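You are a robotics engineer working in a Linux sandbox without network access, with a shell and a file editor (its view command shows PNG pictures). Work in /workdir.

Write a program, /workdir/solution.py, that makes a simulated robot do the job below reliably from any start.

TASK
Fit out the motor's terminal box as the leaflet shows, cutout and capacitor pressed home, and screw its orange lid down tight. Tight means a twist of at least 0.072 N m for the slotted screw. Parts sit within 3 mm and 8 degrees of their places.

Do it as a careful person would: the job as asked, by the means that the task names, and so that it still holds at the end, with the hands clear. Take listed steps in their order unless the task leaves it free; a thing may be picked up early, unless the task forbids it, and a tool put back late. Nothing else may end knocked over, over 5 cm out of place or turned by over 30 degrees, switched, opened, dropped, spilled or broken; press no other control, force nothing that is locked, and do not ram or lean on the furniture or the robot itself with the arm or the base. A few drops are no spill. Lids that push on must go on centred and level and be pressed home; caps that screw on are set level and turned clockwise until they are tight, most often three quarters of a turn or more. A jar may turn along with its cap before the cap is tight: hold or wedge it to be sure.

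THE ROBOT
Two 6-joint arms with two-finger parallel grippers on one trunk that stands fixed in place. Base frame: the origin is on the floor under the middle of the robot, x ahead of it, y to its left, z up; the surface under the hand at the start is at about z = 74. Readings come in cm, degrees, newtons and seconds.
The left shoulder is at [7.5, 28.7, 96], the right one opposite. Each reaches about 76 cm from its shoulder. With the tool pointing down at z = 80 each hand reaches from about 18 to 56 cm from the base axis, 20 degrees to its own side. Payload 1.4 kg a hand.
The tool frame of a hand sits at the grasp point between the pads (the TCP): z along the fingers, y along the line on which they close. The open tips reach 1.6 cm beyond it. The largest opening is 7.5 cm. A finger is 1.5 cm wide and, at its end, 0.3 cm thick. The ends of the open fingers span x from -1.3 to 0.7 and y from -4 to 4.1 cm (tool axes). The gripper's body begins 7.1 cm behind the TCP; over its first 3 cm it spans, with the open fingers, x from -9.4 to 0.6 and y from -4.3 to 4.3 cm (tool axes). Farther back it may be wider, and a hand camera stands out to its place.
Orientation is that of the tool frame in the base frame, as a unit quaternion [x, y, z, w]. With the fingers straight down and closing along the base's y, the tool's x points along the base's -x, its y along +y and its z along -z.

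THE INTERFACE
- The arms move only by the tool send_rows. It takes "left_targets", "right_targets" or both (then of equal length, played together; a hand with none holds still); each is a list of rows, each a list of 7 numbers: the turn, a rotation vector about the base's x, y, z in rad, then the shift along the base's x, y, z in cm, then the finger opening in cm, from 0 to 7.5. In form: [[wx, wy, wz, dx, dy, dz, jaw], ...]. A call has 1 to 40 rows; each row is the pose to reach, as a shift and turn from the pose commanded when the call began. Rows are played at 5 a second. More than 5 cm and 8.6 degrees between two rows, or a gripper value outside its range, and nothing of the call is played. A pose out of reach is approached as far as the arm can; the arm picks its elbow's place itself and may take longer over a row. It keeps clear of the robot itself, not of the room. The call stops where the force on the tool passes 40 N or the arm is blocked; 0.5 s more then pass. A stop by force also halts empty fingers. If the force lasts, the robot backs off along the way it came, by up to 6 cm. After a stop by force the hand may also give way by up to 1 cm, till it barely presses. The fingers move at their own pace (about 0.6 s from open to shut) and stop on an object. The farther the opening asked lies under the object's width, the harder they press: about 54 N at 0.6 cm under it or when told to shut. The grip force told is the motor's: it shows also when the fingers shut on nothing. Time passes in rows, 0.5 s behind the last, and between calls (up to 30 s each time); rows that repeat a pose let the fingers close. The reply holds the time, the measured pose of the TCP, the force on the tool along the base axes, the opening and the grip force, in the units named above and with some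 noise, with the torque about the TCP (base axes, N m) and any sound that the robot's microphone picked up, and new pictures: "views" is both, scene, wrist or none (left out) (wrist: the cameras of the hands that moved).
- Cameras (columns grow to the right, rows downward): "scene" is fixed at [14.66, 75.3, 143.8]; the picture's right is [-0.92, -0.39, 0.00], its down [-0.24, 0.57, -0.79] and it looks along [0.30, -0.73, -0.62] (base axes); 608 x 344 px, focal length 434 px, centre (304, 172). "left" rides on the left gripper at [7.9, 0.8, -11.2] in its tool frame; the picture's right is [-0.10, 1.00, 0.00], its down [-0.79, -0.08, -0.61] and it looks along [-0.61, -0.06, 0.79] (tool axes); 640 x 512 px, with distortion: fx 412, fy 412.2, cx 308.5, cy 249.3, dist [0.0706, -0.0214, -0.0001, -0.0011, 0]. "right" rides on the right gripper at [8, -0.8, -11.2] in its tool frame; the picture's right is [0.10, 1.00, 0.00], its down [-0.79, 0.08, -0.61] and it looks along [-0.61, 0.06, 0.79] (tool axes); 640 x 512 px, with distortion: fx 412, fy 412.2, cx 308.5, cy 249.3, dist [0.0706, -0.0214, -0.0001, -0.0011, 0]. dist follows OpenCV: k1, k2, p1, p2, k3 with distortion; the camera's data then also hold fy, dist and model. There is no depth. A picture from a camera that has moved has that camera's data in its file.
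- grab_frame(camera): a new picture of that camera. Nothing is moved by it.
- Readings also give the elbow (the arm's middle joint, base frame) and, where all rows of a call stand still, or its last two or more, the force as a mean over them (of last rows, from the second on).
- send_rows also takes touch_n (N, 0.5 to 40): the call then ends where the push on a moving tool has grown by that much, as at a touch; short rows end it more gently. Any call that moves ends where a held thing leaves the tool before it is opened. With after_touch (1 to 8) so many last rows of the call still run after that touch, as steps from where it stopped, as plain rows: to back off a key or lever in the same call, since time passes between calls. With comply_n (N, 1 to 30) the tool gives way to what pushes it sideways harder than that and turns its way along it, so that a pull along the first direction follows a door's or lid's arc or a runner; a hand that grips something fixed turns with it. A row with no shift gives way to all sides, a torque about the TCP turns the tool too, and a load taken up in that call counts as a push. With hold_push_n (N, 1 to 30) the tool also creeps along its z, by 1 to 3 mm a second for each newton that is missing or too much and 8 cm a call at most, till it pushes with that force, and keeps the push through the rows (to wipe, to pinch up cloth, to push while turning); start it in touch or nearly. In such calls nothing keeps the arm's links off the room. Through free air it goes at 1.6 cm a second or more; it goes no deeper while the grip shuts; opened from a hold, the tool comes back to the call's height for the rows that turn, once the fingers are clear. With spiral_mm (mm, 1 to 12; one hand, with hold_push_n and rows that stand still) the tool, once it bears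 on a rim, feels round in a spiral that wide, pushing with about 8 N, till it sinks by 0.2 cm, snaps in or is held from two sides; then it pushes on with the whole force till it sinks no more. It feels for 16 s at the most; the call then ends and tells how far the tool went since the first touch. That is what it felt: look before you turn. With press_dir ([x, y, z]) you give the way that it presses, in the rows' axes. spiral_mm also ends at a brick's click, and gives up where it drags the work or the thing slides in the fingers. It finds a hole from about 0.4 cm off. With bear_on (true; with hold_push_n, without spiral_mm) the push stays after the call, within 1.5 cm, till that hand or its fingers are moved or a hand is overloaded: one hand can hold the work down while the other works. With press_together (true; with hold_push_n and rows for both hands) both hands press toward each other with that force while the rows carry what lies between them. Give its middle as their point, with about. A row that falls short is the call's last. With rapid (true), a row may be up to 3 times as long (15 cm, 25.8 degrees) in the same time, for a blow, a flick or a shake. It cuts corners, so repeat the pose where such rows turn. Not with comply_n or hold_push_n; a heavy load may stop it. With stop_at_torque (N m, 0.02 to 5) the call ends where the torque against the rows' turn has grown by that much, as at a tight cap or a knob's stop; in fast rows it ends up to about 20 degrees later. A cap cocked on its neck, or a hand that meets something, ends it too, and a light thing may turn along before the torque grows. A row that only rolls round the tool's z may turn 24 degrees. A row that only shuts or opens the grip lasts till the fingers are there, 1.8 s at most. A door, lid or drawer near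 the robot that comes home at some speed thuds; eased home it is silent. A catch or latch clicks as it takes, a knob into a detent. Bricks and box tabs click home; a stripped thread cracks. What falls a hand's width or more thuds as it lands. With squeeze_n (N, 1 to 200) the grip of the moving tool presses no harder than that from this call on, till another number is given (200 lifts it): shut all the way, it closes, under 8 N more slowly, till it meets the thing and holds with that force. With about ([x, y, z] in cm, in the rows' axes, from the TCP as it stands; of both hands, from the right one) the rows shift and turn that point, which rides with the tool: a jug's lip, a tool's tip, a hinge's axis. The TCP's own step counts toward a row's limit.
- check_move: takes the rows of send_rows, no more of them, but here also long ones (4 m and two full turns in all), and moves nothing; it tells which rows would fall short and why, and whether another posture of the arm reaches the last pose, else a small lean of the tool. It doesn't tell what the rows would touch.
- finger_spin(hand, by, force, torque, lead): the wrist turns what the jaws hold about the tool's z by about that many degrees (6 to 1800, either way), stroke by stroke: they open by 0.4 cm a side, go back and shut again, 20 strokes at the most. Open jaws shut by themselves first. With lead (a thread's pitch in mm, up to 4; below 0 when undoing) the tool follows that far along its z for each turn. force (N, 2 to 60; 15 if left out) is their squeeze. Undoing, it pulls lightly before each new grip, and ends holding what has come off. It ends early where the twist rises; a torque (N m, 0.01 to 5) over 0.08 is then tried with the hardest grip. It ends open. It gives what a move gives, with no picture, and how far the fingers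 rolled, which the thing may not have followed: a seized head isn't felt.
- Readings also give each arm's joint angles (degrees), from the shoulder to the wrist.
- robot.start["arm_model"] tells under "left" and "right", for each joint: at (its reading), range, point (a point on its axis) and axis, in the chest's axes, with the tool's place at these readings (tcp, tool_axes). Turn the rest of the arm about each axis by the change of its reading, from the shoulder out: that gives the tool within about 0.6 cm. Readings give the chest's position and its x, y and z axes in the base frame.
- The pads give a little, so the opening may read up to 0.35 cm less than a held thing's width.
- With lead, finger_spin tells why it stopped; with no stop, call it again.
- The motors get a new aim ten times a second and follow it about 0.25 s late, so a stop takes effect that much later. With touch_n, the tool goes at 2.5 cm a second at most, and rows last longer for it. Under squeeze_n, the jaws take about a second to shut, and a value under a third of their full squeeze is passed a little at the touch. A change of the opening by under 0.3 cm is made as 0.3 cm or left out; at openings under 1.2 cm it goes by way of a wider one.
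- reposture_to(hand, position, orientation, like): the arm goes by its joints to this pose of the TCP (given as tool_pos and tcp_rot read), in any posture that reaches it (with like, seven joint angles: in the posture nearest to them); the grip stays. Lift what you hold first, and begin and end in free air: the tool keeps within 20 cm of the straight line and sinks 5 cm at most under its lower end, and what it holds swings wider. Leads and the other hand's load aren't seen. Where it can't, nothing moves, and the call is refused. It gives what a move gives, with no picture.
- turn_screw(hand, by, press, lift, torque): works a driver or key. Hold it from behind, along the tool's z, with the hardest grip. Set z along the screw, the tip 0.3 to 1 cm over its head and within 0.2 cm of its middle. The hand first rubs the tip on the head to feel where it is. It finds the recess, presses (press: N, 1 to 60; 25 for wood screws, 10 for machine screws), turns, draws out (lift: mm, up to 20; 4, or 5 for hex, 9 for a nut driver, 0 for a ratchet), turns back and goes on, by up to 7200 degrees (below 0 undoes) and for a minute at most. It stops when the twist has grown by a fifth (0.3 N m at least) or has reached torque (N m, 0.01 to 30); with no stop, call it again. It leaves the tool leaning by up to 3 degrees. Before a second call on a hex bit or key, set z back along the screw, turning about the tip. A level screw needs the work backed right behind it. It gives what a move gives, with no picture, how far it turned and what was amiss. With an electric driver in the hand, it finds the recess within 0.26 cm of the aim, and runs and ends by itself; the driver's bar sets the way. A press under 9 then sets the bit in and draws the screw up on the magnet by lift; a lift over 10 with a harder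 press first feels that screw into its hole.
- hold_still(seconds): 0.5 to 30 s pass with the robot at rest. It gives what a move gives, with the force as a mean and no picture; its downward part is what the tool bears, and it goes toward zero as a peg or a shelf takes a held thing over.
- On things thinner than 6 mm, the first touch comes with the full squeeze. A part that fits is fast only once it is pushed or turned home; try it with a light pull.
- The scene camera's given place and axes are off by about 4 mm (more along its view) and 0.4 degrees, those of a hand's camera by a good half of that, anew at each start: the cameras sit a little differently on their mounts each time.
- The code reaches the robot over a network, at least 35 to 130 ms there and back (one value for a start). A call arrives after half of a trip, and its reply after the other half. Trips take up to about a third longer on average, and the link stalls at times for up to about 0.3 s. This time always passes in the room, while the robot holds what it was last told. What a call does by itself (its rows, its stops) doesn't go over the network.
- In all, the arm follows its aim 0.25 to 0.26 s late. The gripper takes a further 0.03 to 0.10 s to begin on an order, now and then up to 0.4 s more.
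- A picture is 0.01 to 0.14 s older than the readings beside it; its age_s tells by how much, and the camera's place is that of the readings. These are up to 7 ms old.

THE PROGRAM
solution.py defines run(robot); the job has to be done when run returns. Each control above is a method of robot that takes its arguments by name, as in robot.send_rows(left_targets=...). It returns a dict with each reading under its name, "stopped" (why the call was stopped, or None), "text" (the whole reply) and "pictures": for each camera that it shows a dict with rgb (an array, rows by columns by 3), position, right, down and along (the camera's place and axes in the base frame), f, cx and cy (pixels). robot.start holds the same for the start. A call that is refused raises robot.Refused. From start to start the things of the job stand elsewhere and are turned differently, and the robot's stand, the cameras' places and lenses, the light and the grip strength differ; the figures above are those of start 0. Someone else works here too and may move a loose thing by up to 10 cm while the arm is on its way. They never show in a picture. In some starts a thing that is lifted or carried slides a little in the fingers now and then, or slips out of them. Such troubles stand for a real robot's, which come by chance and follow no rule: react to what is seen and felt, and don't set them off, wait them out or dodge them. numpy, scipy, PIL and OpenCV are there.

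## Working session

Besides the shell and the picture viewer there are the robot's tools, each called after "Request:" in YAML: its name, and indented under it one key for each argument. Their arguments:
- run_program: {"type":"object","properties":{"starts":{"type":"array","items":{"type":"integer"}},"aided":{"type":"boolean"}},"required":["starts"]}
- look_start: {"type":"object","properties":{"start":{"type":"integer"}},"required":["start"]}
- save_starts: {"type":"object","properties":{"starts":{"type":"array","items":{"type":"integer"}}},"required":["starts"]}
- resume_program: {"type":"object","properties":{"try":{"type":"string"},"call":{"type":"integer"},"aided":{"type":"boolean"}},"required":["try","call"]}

Start 0 reads:
time: 0.0
left_tool_pos: [25.95, 8.63, 102.44]
left_tcp_rot: [0.001, 1.0, 0.0, 0.002]
left_force: [-0.4, 0.7, 0.1]
left_wrist_torque: [-0.03, 0.01, -0.02]
left_opening: 7.51
left_gripper_force: 0.0
left_joint angles: [41.3, 12.2, 0.0, 80.9, 86.8, 90.1, 41.3]
left_elbow: [11.7, 25.01, 121.8]
right_tool_pos: [29.86, -14.73, 102.44]
right_tcp_rot: [0.0, 1.0, 0.002, -0.002]
right_force: [0.7, -0.4, 0.3]
right_wrist_torque: [0.0, -0.01, -0.01]
right_opening: 7.51
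right_gripper_force: 0.1
right_joint angles: [28.3, 11.7, 0.0, 81.6, 86.8, 89.8, 28.2]
right_elbow: [12.51, -26.5, 121.89]
chest position: [0.01, 0.01, 96.01]
chest axes: [[1.0, -0.0004, 0.0], [0.0004, 1.0, 0.0], [0.0, 0.0, 1.0]]
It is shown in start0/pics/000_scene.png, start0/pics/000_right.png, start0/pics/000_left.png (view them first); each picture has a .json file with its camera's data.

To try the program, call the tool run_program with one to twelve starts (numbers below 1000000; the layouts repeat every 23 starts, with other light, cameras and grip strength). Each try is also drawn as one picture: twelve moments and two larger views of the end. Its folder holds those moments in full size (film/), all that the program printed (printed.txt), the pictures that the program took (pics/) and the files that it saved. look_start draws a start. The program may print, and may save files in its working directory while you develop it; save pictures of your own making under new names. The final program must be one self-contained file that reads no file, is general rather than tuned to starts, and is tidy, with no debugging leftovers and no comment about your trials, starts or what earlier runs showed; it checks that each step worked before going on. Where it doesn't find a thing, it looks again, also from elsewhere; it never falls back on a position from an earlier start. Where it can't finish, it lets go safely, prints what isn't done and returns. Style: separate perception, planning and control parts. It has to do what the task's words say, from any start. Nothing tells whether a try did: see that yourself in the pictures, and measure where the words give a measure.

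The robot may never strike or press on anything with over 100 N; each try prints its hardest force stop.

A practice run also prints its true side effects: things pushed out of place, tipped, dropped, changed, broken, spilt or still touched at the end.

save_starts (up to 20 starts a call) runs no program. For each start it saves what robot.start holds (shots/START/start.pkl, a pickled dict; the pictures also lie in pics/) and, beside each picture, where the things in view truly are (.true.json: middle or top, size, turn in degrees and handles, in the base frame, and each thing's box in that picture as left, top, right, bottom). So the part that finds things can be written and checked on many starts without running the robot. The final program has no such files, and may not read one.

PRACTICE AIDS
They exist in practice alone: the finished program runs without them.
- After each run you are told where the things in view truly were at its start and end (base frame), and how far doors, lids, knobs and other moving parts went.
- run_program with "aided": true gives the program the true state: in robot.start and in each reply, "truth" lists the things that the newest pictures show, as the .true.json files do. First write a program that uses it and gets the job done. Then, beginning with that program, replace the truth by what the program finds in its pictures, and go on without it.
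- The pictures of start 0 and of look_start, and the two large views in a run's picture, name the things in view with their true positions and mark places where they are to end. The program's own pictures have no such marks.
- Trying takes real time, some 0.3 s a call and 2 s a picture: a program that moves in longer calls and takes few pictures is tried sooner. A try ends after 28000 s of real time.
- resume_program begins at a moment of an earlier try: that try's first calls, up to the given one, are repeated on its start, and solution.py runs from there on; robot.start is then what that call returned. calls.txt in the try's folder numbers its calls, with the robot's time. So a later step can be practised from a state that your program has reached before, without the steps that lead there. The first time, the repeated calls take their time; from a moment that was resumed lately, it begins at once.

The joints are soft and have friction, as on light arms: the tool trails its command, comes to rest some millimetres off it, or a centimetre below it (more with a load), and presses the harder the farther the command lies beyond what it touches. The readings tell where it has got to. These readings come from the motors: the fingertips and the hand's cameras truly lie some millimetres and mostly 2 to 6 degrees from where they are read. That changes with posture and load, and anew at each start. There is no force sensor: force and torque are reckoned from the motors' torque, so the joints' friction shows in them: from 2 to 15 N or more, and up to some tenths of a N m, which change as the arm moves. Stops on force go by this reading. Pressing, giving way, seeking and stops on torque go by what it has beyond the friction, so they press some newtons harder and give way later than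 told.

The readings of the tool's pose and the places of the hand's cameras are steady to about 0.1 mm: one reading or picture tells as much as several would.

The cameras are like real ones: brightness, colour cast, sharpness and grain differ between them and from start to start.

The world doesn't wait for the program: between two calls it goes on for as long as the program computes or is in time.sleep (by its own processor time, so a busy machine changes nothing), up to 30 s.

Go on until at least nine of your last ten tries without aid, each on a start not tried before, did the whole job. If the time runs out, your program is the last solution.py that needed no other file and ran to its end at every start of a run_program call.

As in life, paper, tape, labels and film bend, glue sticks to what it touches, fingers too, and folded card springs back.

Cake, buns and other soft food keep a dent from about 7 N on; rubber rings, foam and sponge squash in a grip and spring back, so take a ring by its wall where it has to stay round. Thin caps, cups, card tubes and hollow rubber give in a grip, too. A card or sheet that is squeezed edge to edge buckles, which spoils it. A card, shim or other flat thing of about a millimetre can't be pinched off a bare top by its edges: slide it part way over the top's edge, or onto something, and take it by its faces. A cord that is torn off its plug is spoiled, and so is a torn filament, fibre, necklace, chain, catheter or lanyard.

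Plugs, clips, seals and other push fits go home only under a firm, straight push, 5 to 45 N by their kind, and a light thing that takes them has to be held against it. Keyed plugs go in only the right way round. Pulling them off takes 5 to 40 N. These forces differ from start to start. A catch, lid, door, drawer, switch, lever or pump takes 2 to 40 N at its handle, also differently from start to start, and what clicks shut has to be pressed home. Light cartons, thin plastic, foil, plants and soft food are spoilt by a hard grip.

```bash
cd /workdir; ls -laR . | head -50; cat start0/pics/*.json; python3 --version; nproc; free -g
```

```text
.:
total 16
drwxr-xr-x  4 agent agent 4096 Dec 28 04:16 .
drwxr-xr-x 22 root  root  4096 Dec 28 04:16 ..
drwxr-xr-x  2 agent agent 4096 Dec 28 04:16 pics
drwxr-xr-x  3 agent agent 4096 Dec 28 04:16 start0

./pics:
total 8
drwxr-xr-x 2 agent agent 4096 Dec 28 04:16 .
drwxr-xr-x 4 agent agent 4096 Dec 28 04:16 ..

./start0:
total 12
drwxr-xr-x 3 agent agent 4096 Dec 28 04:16 .
drwxr-xr-x 4 agent agent 4096 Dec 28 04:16 ..
drwxr-xr-x 2 agent agent 4096 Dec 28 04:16 pics

./start0/pics:
total 1256
drwxr-xr-x 2 agent agent   4096 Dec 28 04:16 .
drwxr-xr-x 3 agent agent   4096 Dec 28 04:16 ..
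-rw-r--r-- 1 agent agent    274 Jan  1  1970 000_left.json
-rw-r--r-- 1 agent agent 500723 Jan  1  1970 000_left.png
-rw-r--r-- 1 agent agent    276 Jan  1  1970 000_right.json
-rw-r--r-- 1 agent agent 417795 Jan  1  1970 000_right.png
-rw-r--r-- 1 agent agent    194 Jan  1  1970 000_scene.json
-rw-r--r-- 1 agent agent 338163 Jan  1  1970 000_scene.png
{"position": [17.95, 9.46, 113.66], "right": [0.0971, 0.9953, 0.0001], "down": [0.7848, -0.0766, 0.615], "along": [0.6121, -0.0596, -0.7885], "f": 412.0, "cx": 308.5, "cy": 249.3, "fy": 412.2, "dist": [0.0706, -0.0214, -0.0001, -0.0011, 0], "model": "radial", "age_s": 0.04}{"position": [21.91, -15.66, 113.67], "right": [-0.0991, 0.995, 0.0033], "down": [0.7881, 0.0765, 0.6108], "along": [0.6075, 0.0631, -0.7918], "f": 412.0, "cx": 308.5, "cy": 249.3, "fy": 412.2, "dist": [0.0706, -0.0214, -0.0001, -0.0011, 0], "model": "radial", "age_s": 0.022}{"position": [14.66, 75.3, 143.8], "right": [-0.9229, -0.3851, 0.0], "down": [-0.2376, 0.5694, -0.7869], "along": [0.3031, -0.7262, -0.617], "f": 434.2, "cx": 304.0, "cy": 172.0, "age_s": 0.109}Python 3.13.15
2
               total        used        free      shared  buff/cache   available
Mem:               3           0           3           0           0           3
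Swap:              0           0           0
```

View /workdir/start0/pics/000_scene.png

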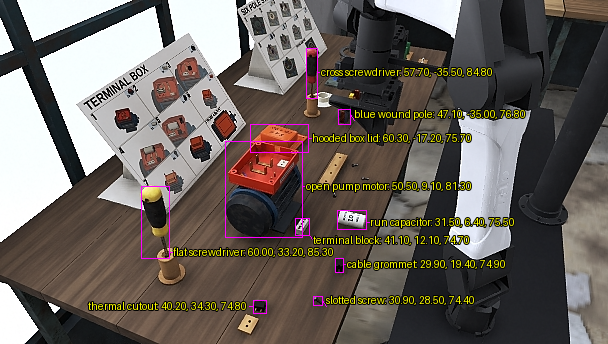

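View /workdir/start0/pics/000_right.png

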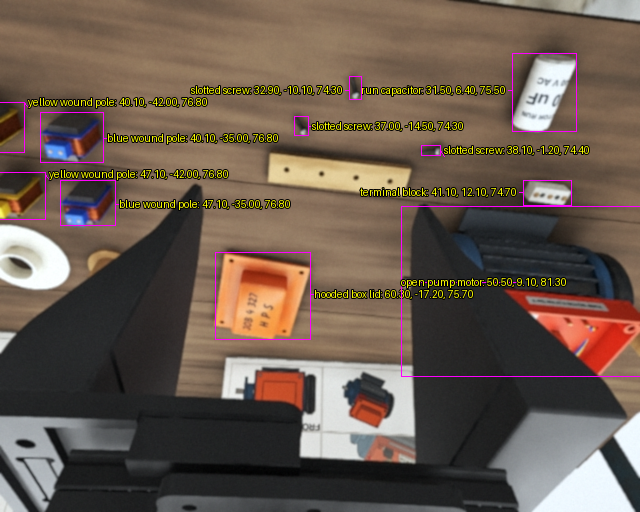

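View /workdir/start0/pics/000_left.png

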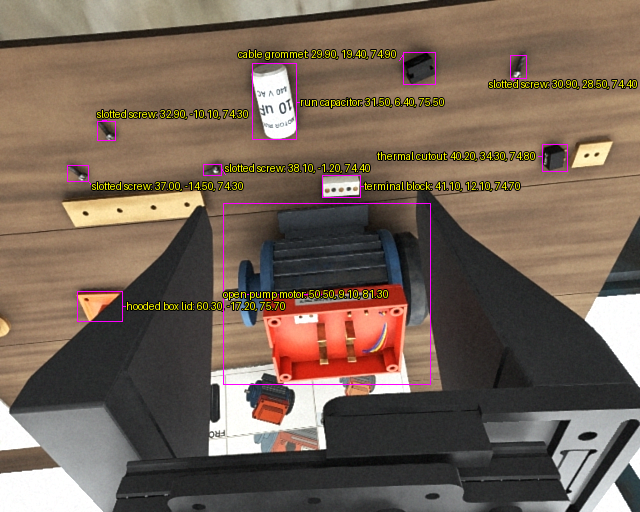

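Request:
save_starts:
  starts: [0,1,2,3,4,5,6,7,8,9,10,11]

```text
shots/0: start.pkl, pics/000_scene.true.json, pics/000_right.true.json, pics/000_left.true.json
shots/1: start.pkl, pics/000_scene.true.json, pics/000_right.true.json, pics/000_left.true.json
shots/2: start.pkl, pics/000_scene.true.json, pics/000_right.true.json, pics/000_left.true.json
shots/3: start.pkl, pics/000_scene.true.json, pics/000_right.true.json, pics/000_left.true.json
shots/4: start.pkl, pics/000_scene.true.json, pics/000_right.true.json, pics/000_left.true.json
shots/5: start.pkl, pics/000_scene.true.json, pics/000_right.true.json, pics/000_left.true.json
shots/6: start.pkl, pics/000_scene.true.json, pics/000_right.true.json, pics/000_left.true.json
shots/7: start.pkl, pics/000_scene.true.json, pics/000_right.true.json, pics/000_left.true.json
shots/8: start.pkl, pics/000_scene.true.json, pics/000_right.true.json, pics/000_left.true.json
shots/9: start.pkl, pics/000_scene.true.json, pics/000_right.true.json, pics/000_left.true.json
shots/10: start.pkl, pics/000_scene.true.json, pics/000_right.true.json, pics/000_left.true.json
shots/11: start.pkl, pics/000_scene.true.json, pics/000_right.true.json, pics/000_left.true.json
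```

Request:
look_start:
  start: 1

```text
time: 0.0
left_tool_pos: [27.25, 44.73, 102.29]
left_tcp_rot: [-0.001, 1.0, 0.007, 0.002]
left_force: [-0.7, 0.3, -0.5]
left_wrist_torque: [0.01, 0.0, 0.01]
left_opening: 7.49
left_gripper_force: 0.1
left_joint angles: [-29.6, 5.4, 0.0, 89.2, 84.9, 90.6, -29.5]
left_elbow: [9.9, 32.2, 122.31]
right_tool_pos: [28.87, -16.8, 102.44]
right_tcp_rot: [0.001, 1.0, 0.004, 0.005]
right_force: [-0.4, 0.6, 0.3]
right_wrist_torque: [-0.01, 0.01, 0.02]
right_opening: 7.49
right_gripper_force: 0.0
right_joint angles: [25.7, 6.9, 0.0, 87.1, 85.4, 89.7, 25.7]
right_elbow: [10.6, -27.78, 122.21]
chest position: [-0.02, 0.0, 95.99]
chest axes: [[1.0, -0.0004, 0.0], [0.0004, 1.0, 0.0], [0.0, 0.0, 1.0]]
pictures: runs/002_start1/pics/000_scene.png, runs/002_start1/pics/000_right.png, runs/002_start1/pics/000_left.png
```

```bash
cd /workdir; ls -R shots/0 runs; cat shots/0/pics/000_scene.true.json; echo; cat shots/0/pics/000_left.true.json; python3 -c "
import pickle,pprint
d=pickle.load(open('shots/0/start.pkl','rb'))
for k,v in d.items():
    if k=='pictures':
        for c,p in v.items(): print(c,{a:(b if a!='rgb' else b.shape) for a,b in p.items()})
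    else: print(k); pprint.pprint(v,width=200)
"; pip list 2>/dev/null
```

```text
runs:
002_start1

runs/002_start1:
pics

runs/002_start1/pics:
000_left.json
000_left.png
000_right.json
000_right.png
000_scene.json
000_scene.png

shots/0:
pics
start.pkl

shots/0/pics:
000_left.json
000_left.png
000_left.true.json
000_right.json
000_right.png
000_right.true.json
000_scene.json
000_scene.png
000_scene.true.json
{"time_s": 0.0, "things": [{"name": "terminal block", "centre": [41.1, 12.1, 74.7], "size": [3.8, 1.6, 1.5], "yaw": 88.0, "tilt": 0, "foot_top_z": [74.0, 75.5], "box": [295, 218, 309, 235]}, {"name": "cable grommet", "centre": [29.9, 19.4, 74.9], "size": [1.4, 2.1, 1.9], "yaw": -162.0, "tilt": 0, "foot_top_z": [74.0, 75.9], "box": [335, 258, 343, 272]}, {"name": "hooded box lid", "centre": [60.3, -17.2, 75.7], "size": [12.8, 10.4, 3.4], "yaw": 174.0, "tilt": 0, "foot_top_z": [74.0, 77.4], "box": [250, 124, 308, 152]}, {"name": "thermal cutout", "centre": [40.2, 34.3, 74.8], "size": [2.0, 1.6, 1.9], "yaw": -170.0, "tilt": 90, "foot_top_z": [74.0, 75.6], "box": [253, 300, 266, 313]}, {"name": "run capacitor", "centre": [31.5, 6.4, 75.5], "size": [6.2, 2.9, 2.9], "yaw": 4.0, "tilt": 0, "foot_top_z": [74.0, 76.9], "box": [337, 210, 366, 229]}, {"name": "slotted screw", "centre": [30.9, 28.5, 74.4], "size": [0.9, 0.9, 1.8], "yaw": 167.0, "tilt": 79, "foot_top_z": [73.7, 75.0], "box": [313, 296, 322, 305]}, {"name": "slotted screw", "centre": [38.1, -1.2, 74.4], "size": [0.9, 0.9, 1.8], "yaw": -68.0, "tilt": 79, "foot_top_z": [73.7, 75.0]}, {"name": "slotted screw", "centre": [32.9, -10.1, 74.3], "size": [0.9, 0.9, 1.8], "yaw": 148.0, "tilt": 80, "foot_top_z": [73.6, 75.1]}, {"name": "slotted screw", "centre": [37.0, -14.5, 74.3], "size": [0.9, 0.9, 1.8], "yaw": 166.0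, "tilt": 80, "foot_top_z": [73.6, 75.1]}, {"name": "open pump motor", "centre": [50.5, 9.1, 81.3], "size": [21.8, 13.0, 14.6], "yaw": -90.0, "tilt": 0, "foot_top_z": [74.0, 88.6], "box": [225, 141, 302, 237]}, {"name": "blue wound pole", "centre": [40.1, -35.0, 76.8], "size": [3.2, 3.2, 5.7], "yaw": 0.0, "tilt": 0, "foot_top_z": [74.0, 79.7]}, {"name": "blue wound pole", "centre": [47.1, -35.0, 76.8], "size": [3.2, 3.2, 5.7], "yaw": 0.0, "tilt": 0, "foot_top_z": [74.0, 79.7], "box": [338, 109, 350, 124]}, {"name": "cross screwdriver", "centre": [57.7, -35.5, 84.8], "size": [20.4, 3.4, 3.1], "yaw": -107.0, "tilt": 87, "foot_top_z": [74.5, 95.1], "handles": [[57.8, -35.1, 90.5]], "box": [306, 48, 317, 98]}, {"name": "yellow wound pole", "centre": [40.1, -42.0, 76.8], "size": [3.2, 3.2, 5.7], "yaw": 0.0, "tilt": 0, "foot_top_z": [74.0, 79.7]}, {"name": "yellow wound pole", "centre": [47.1, -42.0, 76.8], "size": [3.2, 3.2, 5.7], "yaw": 0.0, "tilt": 0, "foot_top_z": [74.0, 79.7]}, {"name": "flat screwdriver", "centre": [60.0, 33.2, 85.3], "size": [21.4, 3.4, 3.1], "yaw": -86.0, "tilt": 88, "foot_top_z": [74.6, 96.1], "handles": [[60.0, 33.4, 91.3]], "box": [141, 186, 169, 258]}]}
{"time_s": 0.0, "things": [{"name": "terminal block", "centre": [41.1, 12.1, 74.7], "size": [3.8, 1.6, 1.5], "yaw": 88.0, "tilt": 0, "foot_top_z": [74.0, 75.5], "box": [322, 175, 360, 197]}, {"name": "cable grommet", "centre": [29.9, 19.4, 74.9], "size": [1.4, 2.1, 1.9], "yaw": -162.0, "tilt": 0, "foot_top_z": [74.0, 75.9], "box": [403, 52, 435, 84]}, {"name": "hooded box lid", "centre": [60.3, -17.2, 75.7], "size": [12.8, 10.4, 3.4], "yaw": 174.0, "tilt": 0, "foot_top_z": [74.0, 77.4], "box": [77, 291, 122, 321]}, {"name": "thermal cutout", "centre": [40.2, 34.3, 74.8], "size": [2.0, 1.6, 1.9], "yaw":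 -170.0, "tilt": 90, "foot_top_z": [74.0, 75.6], "box": [542, 144, 567, 171]}, {"name": "run capacitor", "centre": [31.5, 6.4, 75.5], "size": [6.2, 2.9, 2.9], "yaw": 4.0, "tilt": 0, "foot_top_z": [74.0, 76.9], "box": [252, 63, 296, 139]}, {"name": "slotted screw", "centre": [30.9, 28.5, 74.4], "size": [0.9, 0.9, 1.8], "yaw": 167.0, "tilt": 79, "foot_top_z": [73.7, 75.0], "box": [510, 55, 526, 78]}, {"name": "slotted screw", "centre": [38.1, -1.2, 74.4], "size": [0.9, 0.9, 1.8], "yaw": -68.0, "tilt": 79, "foot_top_z": [73.7, 75.0], "box": [203, 164, 221, 175]}, {"name": "slotted screw", "centre": [32.9, -10.1, 74.3], "size": [0.9, 0.9, 1.8], "yaw": 148.0, "tilt": 80, "foot_top_z": [73.6, 75.1], "box": [97, 121, 115, 140]}, {"name": "slotted screw", "centre": [37.0, -14.5, 74.3], "size": [0.9, 0.9, 1.8], "yaw": 166.0, "tilt": 80, "foot_top_z": [73.6, 75.1], "box": [67, 165, 88, 181]}, {"name": "open pump motor", "centre": [50.5, 9.1, 81.3], "size": [21.8, 13.0, 14.6], "yaw": -90.0, "tilt": 0, "foot_top_z": [74.0, 88.6], "box": [223, 203, 430, 384]}, {"name": "blue wound pole", "centre": [40.1, -35.0, 76.8], "size": [3.2, 3.2, 5.7], "yaw": 0.0, "tilt": 0, "foot_top_z": [74.0, 79.7]}, {"name": "blue wound pole", "centre": [47.1, -35.0, 76.8], "size": [3.2, 3.2, 5.7], "yaw": 0.0, "tilt": 0, "foot_top_z": [74.0, 79.7]}, {"name": "cross screwdriver", "centre": [57.7, -35.5, 84.8], "size": [20.4, 3.4, 3.1], "yaw": -107.0, "tilt": 87, "foot_top_z": [74.5, 95.1], "handles": [[57.8, -35.1, 90.5]]}, {"name": "yellow wound pole", "centre": [40.1, -42.0, 76.8], "size": [3.2, 3.2, 5.7], "yaw": 0.0, "tilt": 0, "foot_top_z": [74.0, 79.7]}, {"name": "yellow wound pole", "centre": [47.1, -42.0, 76.8], "size": [3.2, 3.2, 5.7], "yaw": 0.0, "tilt": 0, "foot_top_z": [74.0, 79.7]}, {"name": "flat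 screwdriver", "centre": [60.0, 33.2, 85.3], "size": [21.4, 3.4, 3.1], "yaw": -86.0, "tilt": 88, "foot_top_z": [74.6, 96.1], "handles": [[60.0, 33.4, 91.3]]}]}stopped
None
text
('time: 0.0\n'
 'left_tool_pos: [25.95, 8.63, 102.44]\n'
 'left_tcp_rot: [0.001, 1.0, 0.0, 0.002]\n'
 'left_force: [-0.4, 0.7, 0.1]\n'
 'left_wrist_torque: [-0.03, 0.01, -0.02]\n'
 'left_opening: 7.51\n'
 'left_gripper_force: 0.0\n'
 'left_joint angles: [41.3, 12.2, 0.0, 80.9, 86.8, 90.1, 41.3]\n'
 'left_elbow: [11.7, 25.01, 121.8]\n'
 'right_tool_pos: [29.86, -14.73, 102.44]\n'
 'right_tcp_rot: [0.0, 1.0, 0.002, -0.002]\n'
 'right_force: [0.7, -0.4, 0.3]\n'
 'right_wrist_torque: [0.0, -0.01, -0.01]\n'
 'right_opening: 7.51\n'
 'right_gripper_force: 0.1\n'
 'right_joint angles: [28.3, 11.7, 0.0, 81.6, 86.8, 89.8, 28.2]\n'
 'right_elbow: [12.51, -26.5, 121.89]\n'
 'chest position: [0.01, 0.01, 96.01]\n'
 'chest axes: [[1.0, -0.0004, 0.0], [0.0004, 1.0, 0.0], [0.0, 0.0, 1.0]]')
time
0.0
left_tool_pos
[25.95, 8.63, 102.44]
left_tcp_rot
[0.001, 1.0, 0.0, 0.002]
left_force
[-0.4, 0.7, 0.1]
left_wrist_torque
[-0.03, 0.01, -0.02]
left_opening
7.51
left_gripper_force
0.0
left_joint angles
[41.3, 12.2, 0.0, 80.9, 86.8, 90.1, 41.3]
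left_elbow
[11.7, 25.01, 121.8]
right_tool_pos
[29.86, -14.73, 102.44]
right_tcp_rot
[0.0, 1.0, 0.002, -0.002]
right_force
[0.7, -0.4, 0.3]
right_wrist_torque
[0.0, -0.01, -0.01]
right_opening
7.51
right_gripper_force
0.1
right_joint angles
[28.3, 11.7, 0.0, 81.6, 86.8, 89.8, 28.2]
right_elbow
[12.51, -26.5, 121.89]
chest position
[0.01, 0.01, 96.01]
chest axes
[[1.0, -0.0004, 0.0], [0.0004, 1.0, 0.0], [0.0, 0.0, 1.0]]
scene {'position': array([ 14.66,  75.3 , 143.8 ]), 'right': array([-0.9229, -0.3851,  0.    ]), 'down': array([-0.2376,  0.5694, -0.7869]), 'along': array([ 0.3031, -0.7262, -0.617 ]), 'f': 434.2, 'cx': 304.0, 'cy': 172.0, 'age_s': 0.109, 'rgb': (344, 608, 3)}
right {'position': array([ 21.91, -15.66, 113.67]), 'right': array([-0.0991,  0.995 ,  0.0033]), 'down': array([0.7881, 0.0765, 0.6108]), 'along': array([ 0.6075,  0.0631, -0.7918]), 'f': 412.0, 'cx': 308.5, 'cy': 249.3, 'fy': 412.2, 'dist': array([ 0.0706, -0.0214, -0.0001, -0.0011,  0.    ]), 'model': 'radial', 'age_s': 0.022, 'rgb': (512, 640, 3)}
left {'position': array([ 17.95,   9.46, 113.66]), 'right': array([9.710e-02, 9.953e-01, 1.000e-04]), 'down': array([ 0.7848, -0.0766,  0.615 ]), 'along': array([ 0.6121, -0.0596, -0.7885]), 'f': 412.0, 'cx': 308.5, 'cy': 249.3, 'fy': 412.2, 'dist': array([ 0.0706, -0.0214, -0.0001, -0.0011,  0.    ]), 'model': 'radial', 'age_s': 0.04, 'rgb': (512, 640, 3)}
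arm_model
{'left': {'at': [41.34, 12.16, 0.0, 80.93, 86.79, 90.12, 41.29],
          'axis': [[0.0, 0.0, -1.0], [0.6605, 0.7508, 0.0], [0.0, 0.0, 0.0], [0.6605, 0.7508, 0.0], [0.6605, 0.7508, 0.0], [0.7508, -0.6605, 0.002], [-0.0029, -0.0003, 1.0]],
          'point': [[6.0, 30.0, -4.09], [7.5, 28.68, 0.0], [7.5, 28.68, 0.0], [11.68, 25.0, 25.81], [30.29, 8.63, 30.48], [33.27, 6.01, 23.08], [30.31, 8.62, 19.55]],
          'range': [[-148.0, 173.0], [-88.0, 118.0], [0.0, 0.0], [2.0, 175.0], [-88.0, 88.0], [2.0, 178.0], [-118.0, 118.0]],
          'slides': [False, False, False, False, False, False, False],
          'tcp': [25.95, 8.63, 6.43],
          'tool_axes': [[-1.0, 0.0009, -0.0029], [0.0009, 1.0, 0.0003], [0.0029, 0.0003, -1.0]]},
 'right': {'at': [28.27, 11.71, 0.0, 81.57, 86.77, 89.75, 28.24],
           'axis': [[0.0, 0.0, 1.0], [-0.4736, 0.8807, 0.0], [0.0, 0.0, 0.0], [-0.4736, 0.8807, 0.0], [-0.4736, 0.8807, 0.0], [-0.8807, -0.4736, 0.0008], [-0.0027, 0.0034, -1.0]],
           'point': [[6.0, -30.0, -4.09], [7.76, -29.05, 0.0], [7.76, -29.05, 0.0], [12.48, -26.51, 25.85], [34.32, -14.77, 30.44], [37.8, -12.9, 23.04], [34.31, -14.76, 19.51]],
           'range': [[-148.0, 173.0], [-88.0, 118.0], [0.0, 0.0], [2.0, 175.0], [-88.0, 88.0], [2.0, 178.0], [-118.0, 118.0]],
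           'slides': [False, False, False, False, False, False, False],
           'tcp': [29.87, -14.72, 6.42],
           'tool_axes': [[-1.0, -0.0005, 0.0027], [-0.0005, 1.0, 0.0034], [-0.0027, 0.0034, -1.0]]}}
```

View /workdir/runs/002_start1/pics/000_scene.png

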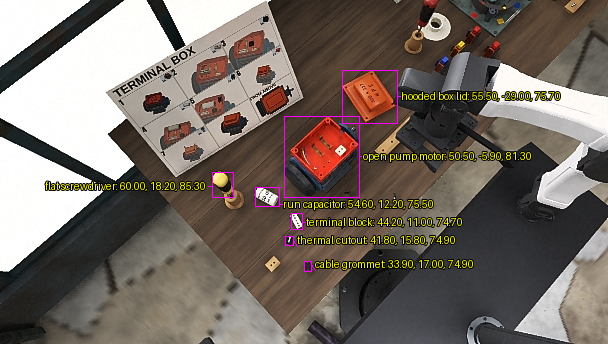

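Request:
save_starts:
  starts: [12,13,14,15,16,17,18,19,20,21,22]

```text
shots/12: start.pkl, pics/000_scene.true.json, pics/000_right.true.json, pics/000_left.true.json
shots/13: start.pkl, pics/000_scene.true.json, pics/000_right.true.json, pics/000_left.true.json
shots/14: start.pkl, pics/000_scene.true.json, pics/000_right.true.json, pics/000_left.true.json
shots/15: start.pkl, pics/000_scene.true.json, pics/000_right.true.json, pics/000_left.true.json
shots/16: start.pkl, pics/000_scene.true.json, pics/000_right.true.json, pics/000_left.true.json
shots/17: start.pkl, pics/000_scene.true.json, pics/000_right.true.json, pics/000_left.true.json
shots/18: start.pkl, pics/000_scene.true.json, pics/000_right.true.json, pics/000_left.true.json
shots/19: start.pkl, pics/000_scene.true.json, pics/000_right.true.json, pics/000_left.true.json
shots/20: start.pkl, pics/000_scene.true.json, pics/000_right.true.json, pics/000_left.true.json
shots/21: start.pkl, pics/000_scene.true.json, pics/000_right.true.json, pics/000_left.true.json
shots/22: start.pkl, pics/000_scene.true.json, pics/000_right.true.json, pics/000_left.true.json
```

```bash
cd /workdir; mkdir -p tools tmp; cat > tools/sheet.py <<'E'
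import sys, cv2, numpy as np
def sheet(files, out, cols=3, scale=1.0, labels=None):
    ims=[]
    for i,f in enumerate(files):
        im=cv2.imread(f) if isinstance(f,str) else f.copy()
        im=cv2.resize(im,None,fx=scale,fy=scale,interpolation=cv2.INTER_AREA if scale<1 else cv2.INTER_CUBIC)
        lab=labels[i] if labels else (f[-32:] if isinstance(f,str) else str(i))
        cv2.putText(im,str(lab),(4,14),0,0.45,(0,0,0),3); cv2.putText(im,str(lab),(4,14),0,0.45,(0,255,255),1)
        ims.append(im)
    h=max(i.shape[0] for i in ims); w=max(i.shape[1] for i in ims)
    rows=(len(ims)+cols-1)//cols
    S=np.zeros((rows*h,cols*w,3),np.uint8)
    for k,im in enumerate(ims):
        r,c=divmod(k,cols); S[r*h:r*h+im.shape[0],c*w:c*w+im.shape[1]]=im
    cv2.imwrite(out,S)
if __name__=='__main__':
    sheet(sys.argv[4:],sys.argv[1],int(sys.argv[2]),float(sys.argv[3]))
E
python3 tools/sheet.py tmp/a.png 3 1 $(for i in 0 1 2 3 4 5 6 7 8 9 10 11; do echo shots/$i/pics/000_scene.png; done)
python3 - <<'E'
import json,glob,pickle
for s in range(12):
    T={}
    for c in ['scene','left','right']:
        for t in json.load(open(f'shots/{s}/pics/000_{c}.true.json'))['things']:
            T[(t['name'],tuple(t['centre']))]=t
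    d=pickle.load(open(f'shots/{s}/start.pkl','rb'))
    print('==',s,d['left_tool_pos'],d['right_tool_pos'],d['pictures']['scene']['position'],d['pictures']['scene']['f'], d['chest position'])
    for k,t in sorted(T.items()):
        if 'pole' in k[0]: continue
        print('  ',t['name'],t['centre'],t['size'],t['yaw'],t['tilt'],t['foot_top_z'])
E
```

```text
== 0 [25.95, 8.63, 102.44] [29.86, -14.73, 102.44] [ 14.66  75.3  143.8 ] 434.2 [0.01, 0.01, 96.01]
   cable grommet [29.9, 19.4, 74.9] [1.4, 2.1, 1.9] -162.0 0 [74.0, 75.9]
   cross screwdriver [57.7, -35.5, 84.8] [20.4, 3.4, 3.1] -107.0 87 [74.5, 95.1]
   flat screwdriver [60.0, 33.2, 85.3] [21.4, 3.4, 3.1] -86.0 88 [74.6, 96.1]
   hooded box lid [60.3, -17.2, 75.7] [12.8, 10.4, 3.4] 174.0 0 [74.0, 77.4]
   open pump motor [50.5, 9.1, 81.3] [21.8, 13.0, 14.6] -90.0 0 [74.0, 88.6]
   run capacitor [31.5, 6.4, 75.5] [6.2, 2.9, 2.9] 4.0 0 [74.0, 76.9]
   slotted screw [30.9, 28.5, 74.4] [0.9, 0.9, 1.8] 167.0 79 [73.7, 75.0]
   slotted screw [32.9, -10.1, 74.3] [0.9, 0.9, 1.8] 148.0 80 [73.6, 75.1]
   slotted screw [37.0, -14.5, 74.3] [0.9, 0.9, 1.8] 166.0 80 [73.6, 75.1]
   slotted screw [38.1, -1.2, 74.4] [0.9, 0.9, 1.8] -68.0 79 [73.7, 75.0]
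   terminal block [41.1, 12.1, 74.7] [3.8, 1.6, 1.5] 88.0 0 [74.0, 75.5]
   thermal cutout [40.2, 34.3, 74.8] [2.0, 1.6, 1.9] -170.0 90 [74.0, 75.6]
== 1 [27.25, 44.73, 102.29] [28.87, -16.8, 102.44] [ 30.28  20.49 182.35] 408.2 [-0.02, 0.0, 95.99]
   cable grommet [33.9, 17.0, 74.9] [1.4, 2.1, 1.9] -128.0 0 [74.0, 75.9]
   flat screwdriver [60.0, 18.2, 85.3] [21.4, 3.4, 3.1] -86.0 88 [74.6, 96.1]
   hooded box lid [55.5, -29.0, 75.7] [12.8, 10.4, 3.4] -15.0 0 [74.0, 77.4]
   open pump motor [50.5, -5.9, 81.3] [21.8, 13.0, 14.6] -90.0 0 [74.0, 88.6]
   run capacitor [54.6, 12.2, 75.5] [6.2, 2.9, 2.9] 17.0 0 [74.0, 76.9]
   slotted screw [30.1, -29.0, 74.4] [0.9, 0.9, 1.8] 37.0 79 [73.7, 75.0]
   slotted screw [30.6, -12.5, 74.3] [0.9, 0.9, 1.8] -106.0 80 [73.6, 75.1]
   slotted screw [34.6, 3.1, 74.3] [0.9, 0.9, 1.8] 158.0 80 [73.6, 75.1]
   slotted screw [40.0, -4.2, 74.3] [0.9, 0.9, 1.8] 103.0 80 [73.6, 75.1]
   terminal block [44.2, 11.0, 74.7] [3.8, 1.6, 1.5] 164.0 0 [74.0, 75.5]
   thermal cutout [41.8, 15.8, 74.9] [2.0, 1.6, 1.9] 120.0 0 [74.0, 75.9]
== 2 [15.79, 54.12, 102.47] [39.79, -30.21, 88.33] [ 42.29  -5.34 194.62] 472.6 [0.02, -0.01, 96.01]
   cable grommet [11.7, 60.5, 74.9] [1.4, 2.1, 1.9] 143.0 0 [74.0, 75.9]
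   flat screwdriver [18.9, 72.9, 85.3] [21.4, 3.4, 3.1] -41.0 88 [74.6, 96.1]
   hooded box lid [52.4, 33.7, 75.7] [12.8, 10.4, 3.4] 117.0 0 [74.0, 77.4]
   leaflet [51.3, 69.9, 87.3] [42.0, 19.3, 26.5] -34.0 0 [74.0, 100.5]
   open pump motor [29.3, 49.2, 81.3] [21.8, 13.0, 14.6] -45.0 0 [74.0, 88.6]
   run capacitor [5.4, 62.4, 75.5] [6.2, 2.9, 2.9] -120.0 0 [74.0, 76.9]
   slotted screw [27.1, 24.7, 74.4] [0.9, 0.9, 1.8] -153.0 79 [73.7, 75.0]
   terminal block [21.0, 62.3, 74.7] [3.8, 1.6, 1.5] 24.0 0 [74.0, 75.5]
   thermal cutout [-6.1, 60.1, 74.9] [2.0, 1.6, 1.9] 122.0 0 [74.0, 75.9]
== 3 [29.97, 25.64, 102.41] [40.01, -30.05, 88.37] [ 29.51  79.65 150.5 ] 472.2 [-0.01, -0.01, 95.99]
   cable grommet [49.7, 41.5, 74.9] [1.4, 2.1, 1.9] -68.0 0 [74.0, 75.9]
   cross screwdriver [57.7, -25.5, 84.8] [20.4, 3.4, 3.1] -107.0 87 [74.5, 95.1]
   hooded box lid [52.1, -11.5, 75.7] [12.8, 10.4, 3.4] 173.0 0 [74.0, 77.4]
   run capacitor [65.7, 15.1, 75.5] [6.2, 2.9, 2.9] -35.0 0 [74.0, 76.9]
   slotted screw [29.6, 8.4, 74.3] [0.9, 0.9, 1.8] -176.0 80 [73.6, 75.1]
   slotted screw [35.8, 28.9, 74.3] [0.9, 0.9, 1.8] 150.0 80 [73.6, 75.1]
   slotted screw [39.5, 22.1, 74.3] [0.9, 0.9, 1.8] 130.0 80 [73.6, 75.1]
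   slotted screw [39.5, 30.7, 74.4] [0.9, 0.9, 1.8] -102.0 79 [73.7, 75.0]
   terminal block [40.5, 16.2, 74.7] [3.8, 1.6, 1.5] -112.0 0 [74.0, 75.5]
   thermal cutout [30.6, 29.9, 74.9] [2.0, 1.6, 1.9] -138.0 0 [74.0, 75.9]
== 4 [25.41, 10.68, 101.95] [25.09, -10.67, 102.37] [ 29.89 -81.62 140.04] 401.0 [0.02, 0.0, 96.01]
   cable grommet [33.9, -13.7, 74.9] [1.4, 2.1, 1.9] -34.0 0 [74.0, 75.9]
   flat screwdriver [60.0, 23.2, 85.3] [21.4, 3.4, 3.1] -86.0 88 [74.6, 96.1]
   hooded box lid [53.6, -30.8, 75.7] [12.8, 10.4, 3.4] -82.0 0 [74.0, 77.4]
   open pump motor [50.5, -0.9, 81.3] [21.8, 13.0, 14.6] -90.0 0 [74.0, 88.6]
   run capacitor [31.1, 30.4, 75.5] [6.2, 2.9, 2.9] -16.0 0 [74.0, 76.9]
   slotted screw [33.1, -4.5, 74.3] [0.9, 0.9, 1.8] -113.0 80 [73.6, 75.1]
   slotted screw [33.6, -25.1, 74.4] [0.9, 0.9, 1.8] 21.0 79 [73.7, 75.0]
   slotted screw [38.9, -8.4, 74.3] [0.9, 0.9, 1.8] -95.0 80 [73.6, 75.1]
   slotted screw [39.9, -4.0, 74.4] [0.9, 0.9, 1.8] 22.0 79 [73.7, 75.0]
   terminal block [35.9, 6.1, 74.7] [3.8, 1.6, 1.5] 180.0 0 [74.0, 75.5]
   thermal cutout [61.4, 31.4, 74.9] [2.0, 1.6, 1.9] 158.0 0 [74.0, 75.9]
== 5 [30.57, 30.05, 102.37] [26.93, -34.39, 102.37] [ 16.51 -13.15 186.18] 434.5 [-0.0, 0.0, 96.0]
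   cable grommet [49.0, -6.3, 74.9] [1.4, 2.1, 1.9] -123.0 0 [74.0, 75.9]
   cross screwdriver [22.7, -65.9, 84.8] [20.4, 3.4, 3.1] -152.0 87 [74.5, 95.1]
   hooded box lid [45.7, -57.1, 75.7] [12.8, 10.4, 3.4] 133.0 0 [74.0, 77.4]
   open pump motor [49.2, -29.3, 81.3] [21.8, 13.0, 14.6] -135.0 0 [74.0, 88.6]
   run capacitor [65.8, -21.7, 75.5] [6.2, 2.9, 2.9] -45.0 0 [74.0, 76.9]
   slotted screw [26.5, -22.7, 74.3] [0.9, 0.9, 1.8] -160.0 80 [73.6, 75.1]
   slotted screw [39.1, -12.9, 74.4] [0.9, 0.9, 1.8] -115.0 79 [73.7, 75.0]
   slotted screw [39.8, -22.7, 74.4] [0.9, 0.9, 1.8] 125.0 79 [73.7, 75.0]
   slotted screw [52.9, -7.5, 74.4] [0.9, 0.9, 1.8] -166.0 79 [73.7, 75.0]
   terminal block [35.5, -17.3, 74.7] [3.8, 1.6, 1.5] -159.0 0 [74.0, 75.5]
   thermal cutout [56.8, -13.1, 74.9] [2.0, 1.6, 1.9] -96.0 0 [74.0, 75.9]
== 6 [30.68, 29.83, 102.41] [31.63, -23.51, 102.4] [ 11.58  98.99 155.12] 472.6 [-0.01, -0.02, 96.01]
   cable grommet [33.3, 11.4, 74.9] [1.4, 2.1, 1.9] -93.0 0 [74.0, 75.9]
   cross screwdriver [57.7, -50.5, 84.8] [20.4, 3.4, 3.1] -107.0 87 [74.5, 95.1]
   flat screwdriver [60.0, 18.2, 85.3] [21.4, 3.4, 3.1] -86.0 88 [74.6, 96.1]
   hooded box lid [54.1, -24.9, 75.7] [12.8, 10.4, 3.4] -178.0 0 [74.0, 77.4]
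   open pump motor [50.5, -5.9, 81.3] [21.8, 13.0, 14.6] -90.0 0 [74.0, 88.6]
   run capacitor [44.4, 15.1, 75.5] [6.2, 2.9, 2.9] -148.0 0 [74.0, 76.9]
   slotted screw [36.4, -24.4, 74.4] [0.9, 0.9, 1.8] -72.0 79 [73.7, 75.0]
   slotted screw [39.7, 1.9, 74.3] [0.9, 0.9, 1.8] 167.0 80 [73.6, 75.1]
   slotted screw [49.9, -37.8, 74.4] [0.9, 0.9, 1.8] 154.0 79 [73.7, 75.0]
   terminal block [38.4, -10.6, 74.7] [3.8, 1.6, 1.5] -107.0 0 [74.0, 75.5]
   thermal cutout [55.4, 27.9, 74.9] [2.0, 1.6, 1.9] -138.0 0 [74.0, 75.9]
== 7 [27.34, 19.17, 102.39] [25.65, -9.01, 102.37] [ 24.71  -9.92 180.  ] 467.2 [-0.01, 0.01, 96.0]
   cross screwdriver [57.7, -25.5, 84.8] [20.4, 3.4, 3.1] -107.0 87 [74.5, 95.1]
   flat screwdriver [60.0, 43.2, 85.3] [21.4, 3.4, 3.1] -86.0 88 [74.6, 96.1]
   hooded box lid [62.8, -10.1, 75.7] [12.8, 10.4, 3.4] 179.0 0 [74.0, 77.4]
   open pump motor [50.5, 19.1, 81.3] [21.8, 13.0, 14.6] -90.0 0 [74.0, 88.6]
   run capacitor [37.4, 18.3, 75.5] [6.2, 2.9, 2.9] 121.0 0 [74.0, 76.9]
   slotted screw [30.3, 2.0, 74.4] [0.9, 0.9, 1.8] 146.0 79 [73.7, 75.0]
   slotted screw [33.5, 7.5, 74.3] [0.9, 0.9, 1.8] 54.0 80 [73.6, 75.1]
   slotted screw [38.4, 11.5, 74.4] [0.9, 0.9, 1.8] 169.0 79 [73.7, 75.0]
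   slotted screw [49.9, -14.9, 74.4] [0.9, 0.9, 1.8] 124.0 79 [73.7, 75.0]
   terminal block [30.6, 14.9, 74.7] [3.8, 1.6, 1.5] 70.0 0 [74.0, 75.5]
   thermal cutout [31.6, 22.6, 74.9] [2.0, 1.6, 1.9] 141.0 0 [74.0, 75.9]
== 8 [25.44, 9.99, 102.42] [29.3, -15.69, 102.35] [ -3.   -68.82 107.71] 472.6 [0.01, 0.01, 95.99]
   cable grommet [60.0, 1.8, 74.9] [1.4, 2.1, 1.9] 178.0 0 [74.0, 75.9]
   cross screwdriver [57.7, -40.5, 84.8] [20.4, 3.4, 3.1] -107.0 87 [74.5, 95.1]
   flat screwdriver [60.0, 28.2, 85.3] [21.4, 3.4, 3.1] -86.0 88 [74.6, 96.1]
   hooded box lid [61.6, -16.5, 75.7] [12.8, 10.4, 3.4] -84.0 0 [74.0, 77.4]
   open pump motor [50.5, 4.1, 81.3] [21.8, 13.0, 14.6] -90.0 0 [74.0, 88.6]
   run capacitor [40.2, 28.7, 75.5] [6.2, 2.9, 2.9] 174.0 0 [74.0, 76.9]
   slotted screw [34.4, 7.3, 74.3] [0.9, 0.9, 1.8] 72.0 80 [73.6, 75.1]
   slotted screw [35.5, -17.5, 74.3] [0.9, 0.9, 1.8] 179.0 80 [73.6, 75.1]
   slotted screw [36.1, -11.1, 74.4] [0.9, 0.9, 1.8] 18.0 79 [73.7, 75.0]
   slotted screw [50.4, -19.6, 74.3] [0.9, 0.9, 1.8] -171.0 80 [73.6, 75.1]
   terminal block [31.6, -6.8, 74.7] [3.8, 1.6, 1.5] -145.0 0 [74.0, 75.5]
   thermal cutout [50.6, -12.0, 74.9] [2.0, 1.6, 1.9] -173.0 0 [74.0, 75.9]
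== 9 [30.66, 30.23, 102.42] [30.65, -24.92, 102.4] [ 16.82 -76.39 138.22] 440.8 [0.01, -0.0, 96.01]
   cable grommet [34.7, -10.7, 74.9] [1.4, 2.1, 1.9] -33.0 0 [74.0, 75.9]
   cross screwdriver [57.7, -50.5, 84.8] [20.4, 3.4, 3.1] -107.0 87 [74.5, 95.1]
   flat screwdriver [60.0, 18.2, 85.3] [21.4, 3.4, 3.1] -86.0 88 [74.6, 96.1]
   hooded box lid [55.9, -32.5, 75.7] [12.8, 10.4, 3.4] -32.0 0 [74.0, 77.4]
   open pump motor [50.5, -5.9, 81.3] [21.8, 13.0, 14.6] -90.0 0 [74.0, 88.6]
   run capacitor [34.5, 20.0, 75.5] [6.2, 2.9, 2.9] 48.0 0 [74.0, 76.9]
   slotted screw [35.3, -28.5, 74.3] [0.9, 0.9, 1.8] 126.0 80 [73.6, 75.1]
   slotted screw [35.6, -4.7, 74.3] [0.9, 0.9, 1.8] 110.0 80 [73.6, 75.1]
   slotted screw [40.5, 8.2, 74.4] [0.9, 0.9, 1.8] -101.0 79 [73.7, 75.0]
   slotted screw [63.8, -13.8, 74.4] [0.9, 0.9, 1.8] 144.0 79 [73.7, 75.0]
   terminal block [29.8, -8.3, 74.7] [3.8, 1.6, 1.5] 159.0 0 [74.0, 75.5]
   thermal cutout [40.1, 3.3, 74.9] [2.0, 1.6, 1.9] 180.0 0 [74.0, 75.9]
== 10 [26.14, 8.1, 102.45] [22.89, -49.73, 102.14] [ 12.55 -33.48 177.68] 472.6 [0.01, -0.0, 96.0]
   cable grommet [40.0, 9.3, 74.9] [1.4, 2.1, 1.9] 54.0 0 [74.0, 75.9]
   cross screwdriver [57.7, -45.5, 84.8] [20.4, 3.4, 3.1] -107.0 87 [74.5, 95.1]
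   hooded box lid [58.9, -30.8, 75.7] [12.8, 10.4, 3.4] 9.0 0 [74.0, 77.4]
   open pump motor [50.5, -0.9, 81.3] [21.8, 13.0, 14.6] -90.0 0 [74.0, 88.6]
   run capacitor [34.6, 5.8, 75.5] [6.2, 2.9, 2.9] -91.0 0 [74.0, 76.9]
   slotted screw [33.8, -11.7, 74.3] [0.9, 0.9, 1.8] -97.0 80 [73.6, 75.1]
   slotted screw [39.6, -9.6, 74.3] [0.9, 0.9, 1.8] -177.0 80 [73.6, 75.1]
   slotted screw [45.9, -37.1, 74.3] [0.9, 0.9, 1.8] -163.0 80 [73.6, 75.1]
   slotted screw [49.5, -36.3, 74.3] [0.9, 0.9, 1.8] 143.0 80 [73.6, 75.1]
   terminal block [34.1, -2.1, 74.7] [3.8, 1.6, 1.5] -159.0 0 [74.0, 75.5]
== 11 [30.73, 30.03, 102.35] [24.51, -30.87, 102.37] [ 17.74  -4.49 185.41] 463.2 [0.01, 0.0, 96.0]
   cable grommet [17.5, -27.0, 74.9] [1.4, 2.1, 1.9] -173.0 0 [74.0, 75.9]
   cross screwdriver [15.7, -65.9, 84.8] [20.4, 3.4, 3.1] -152.0 87 [74.5, 95.1]
   hooded box lid [32.4, -48.5, 75.7] [12.8, 10.4, 3.4] 57.0 0 [74.0, 77.4]
   leaflet [57.2, -54.4, 87.3] [42.0, 19.3, 26.5] -127.0 0 [74.0, 100.5]
   open pump motor [42.1, -29.3, 81.3] [21.8, 13.0, 14.6] -135.0 0 [74.0, 88.6]
   run capacitor [54.2, -8.4, 75.5] [6.2, 2.9, 2.9] 170.0 0 [74.0, 76.9]
   slotted screw [34.7, -10.8, 74.3] [0.9, 0.9, 1.8] 75.0 80 [73.6, 75.1]
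   terminal block [29.9, -23.6, 74.7] [3.8, 1.6, 1.5] -5.0 0 [74.0, 75.5]
   thermal cutout [53.6, 0.1, 74.9] [2.0, 1.6, 1.9] -57.0 0 [74.0, 75.9]
```

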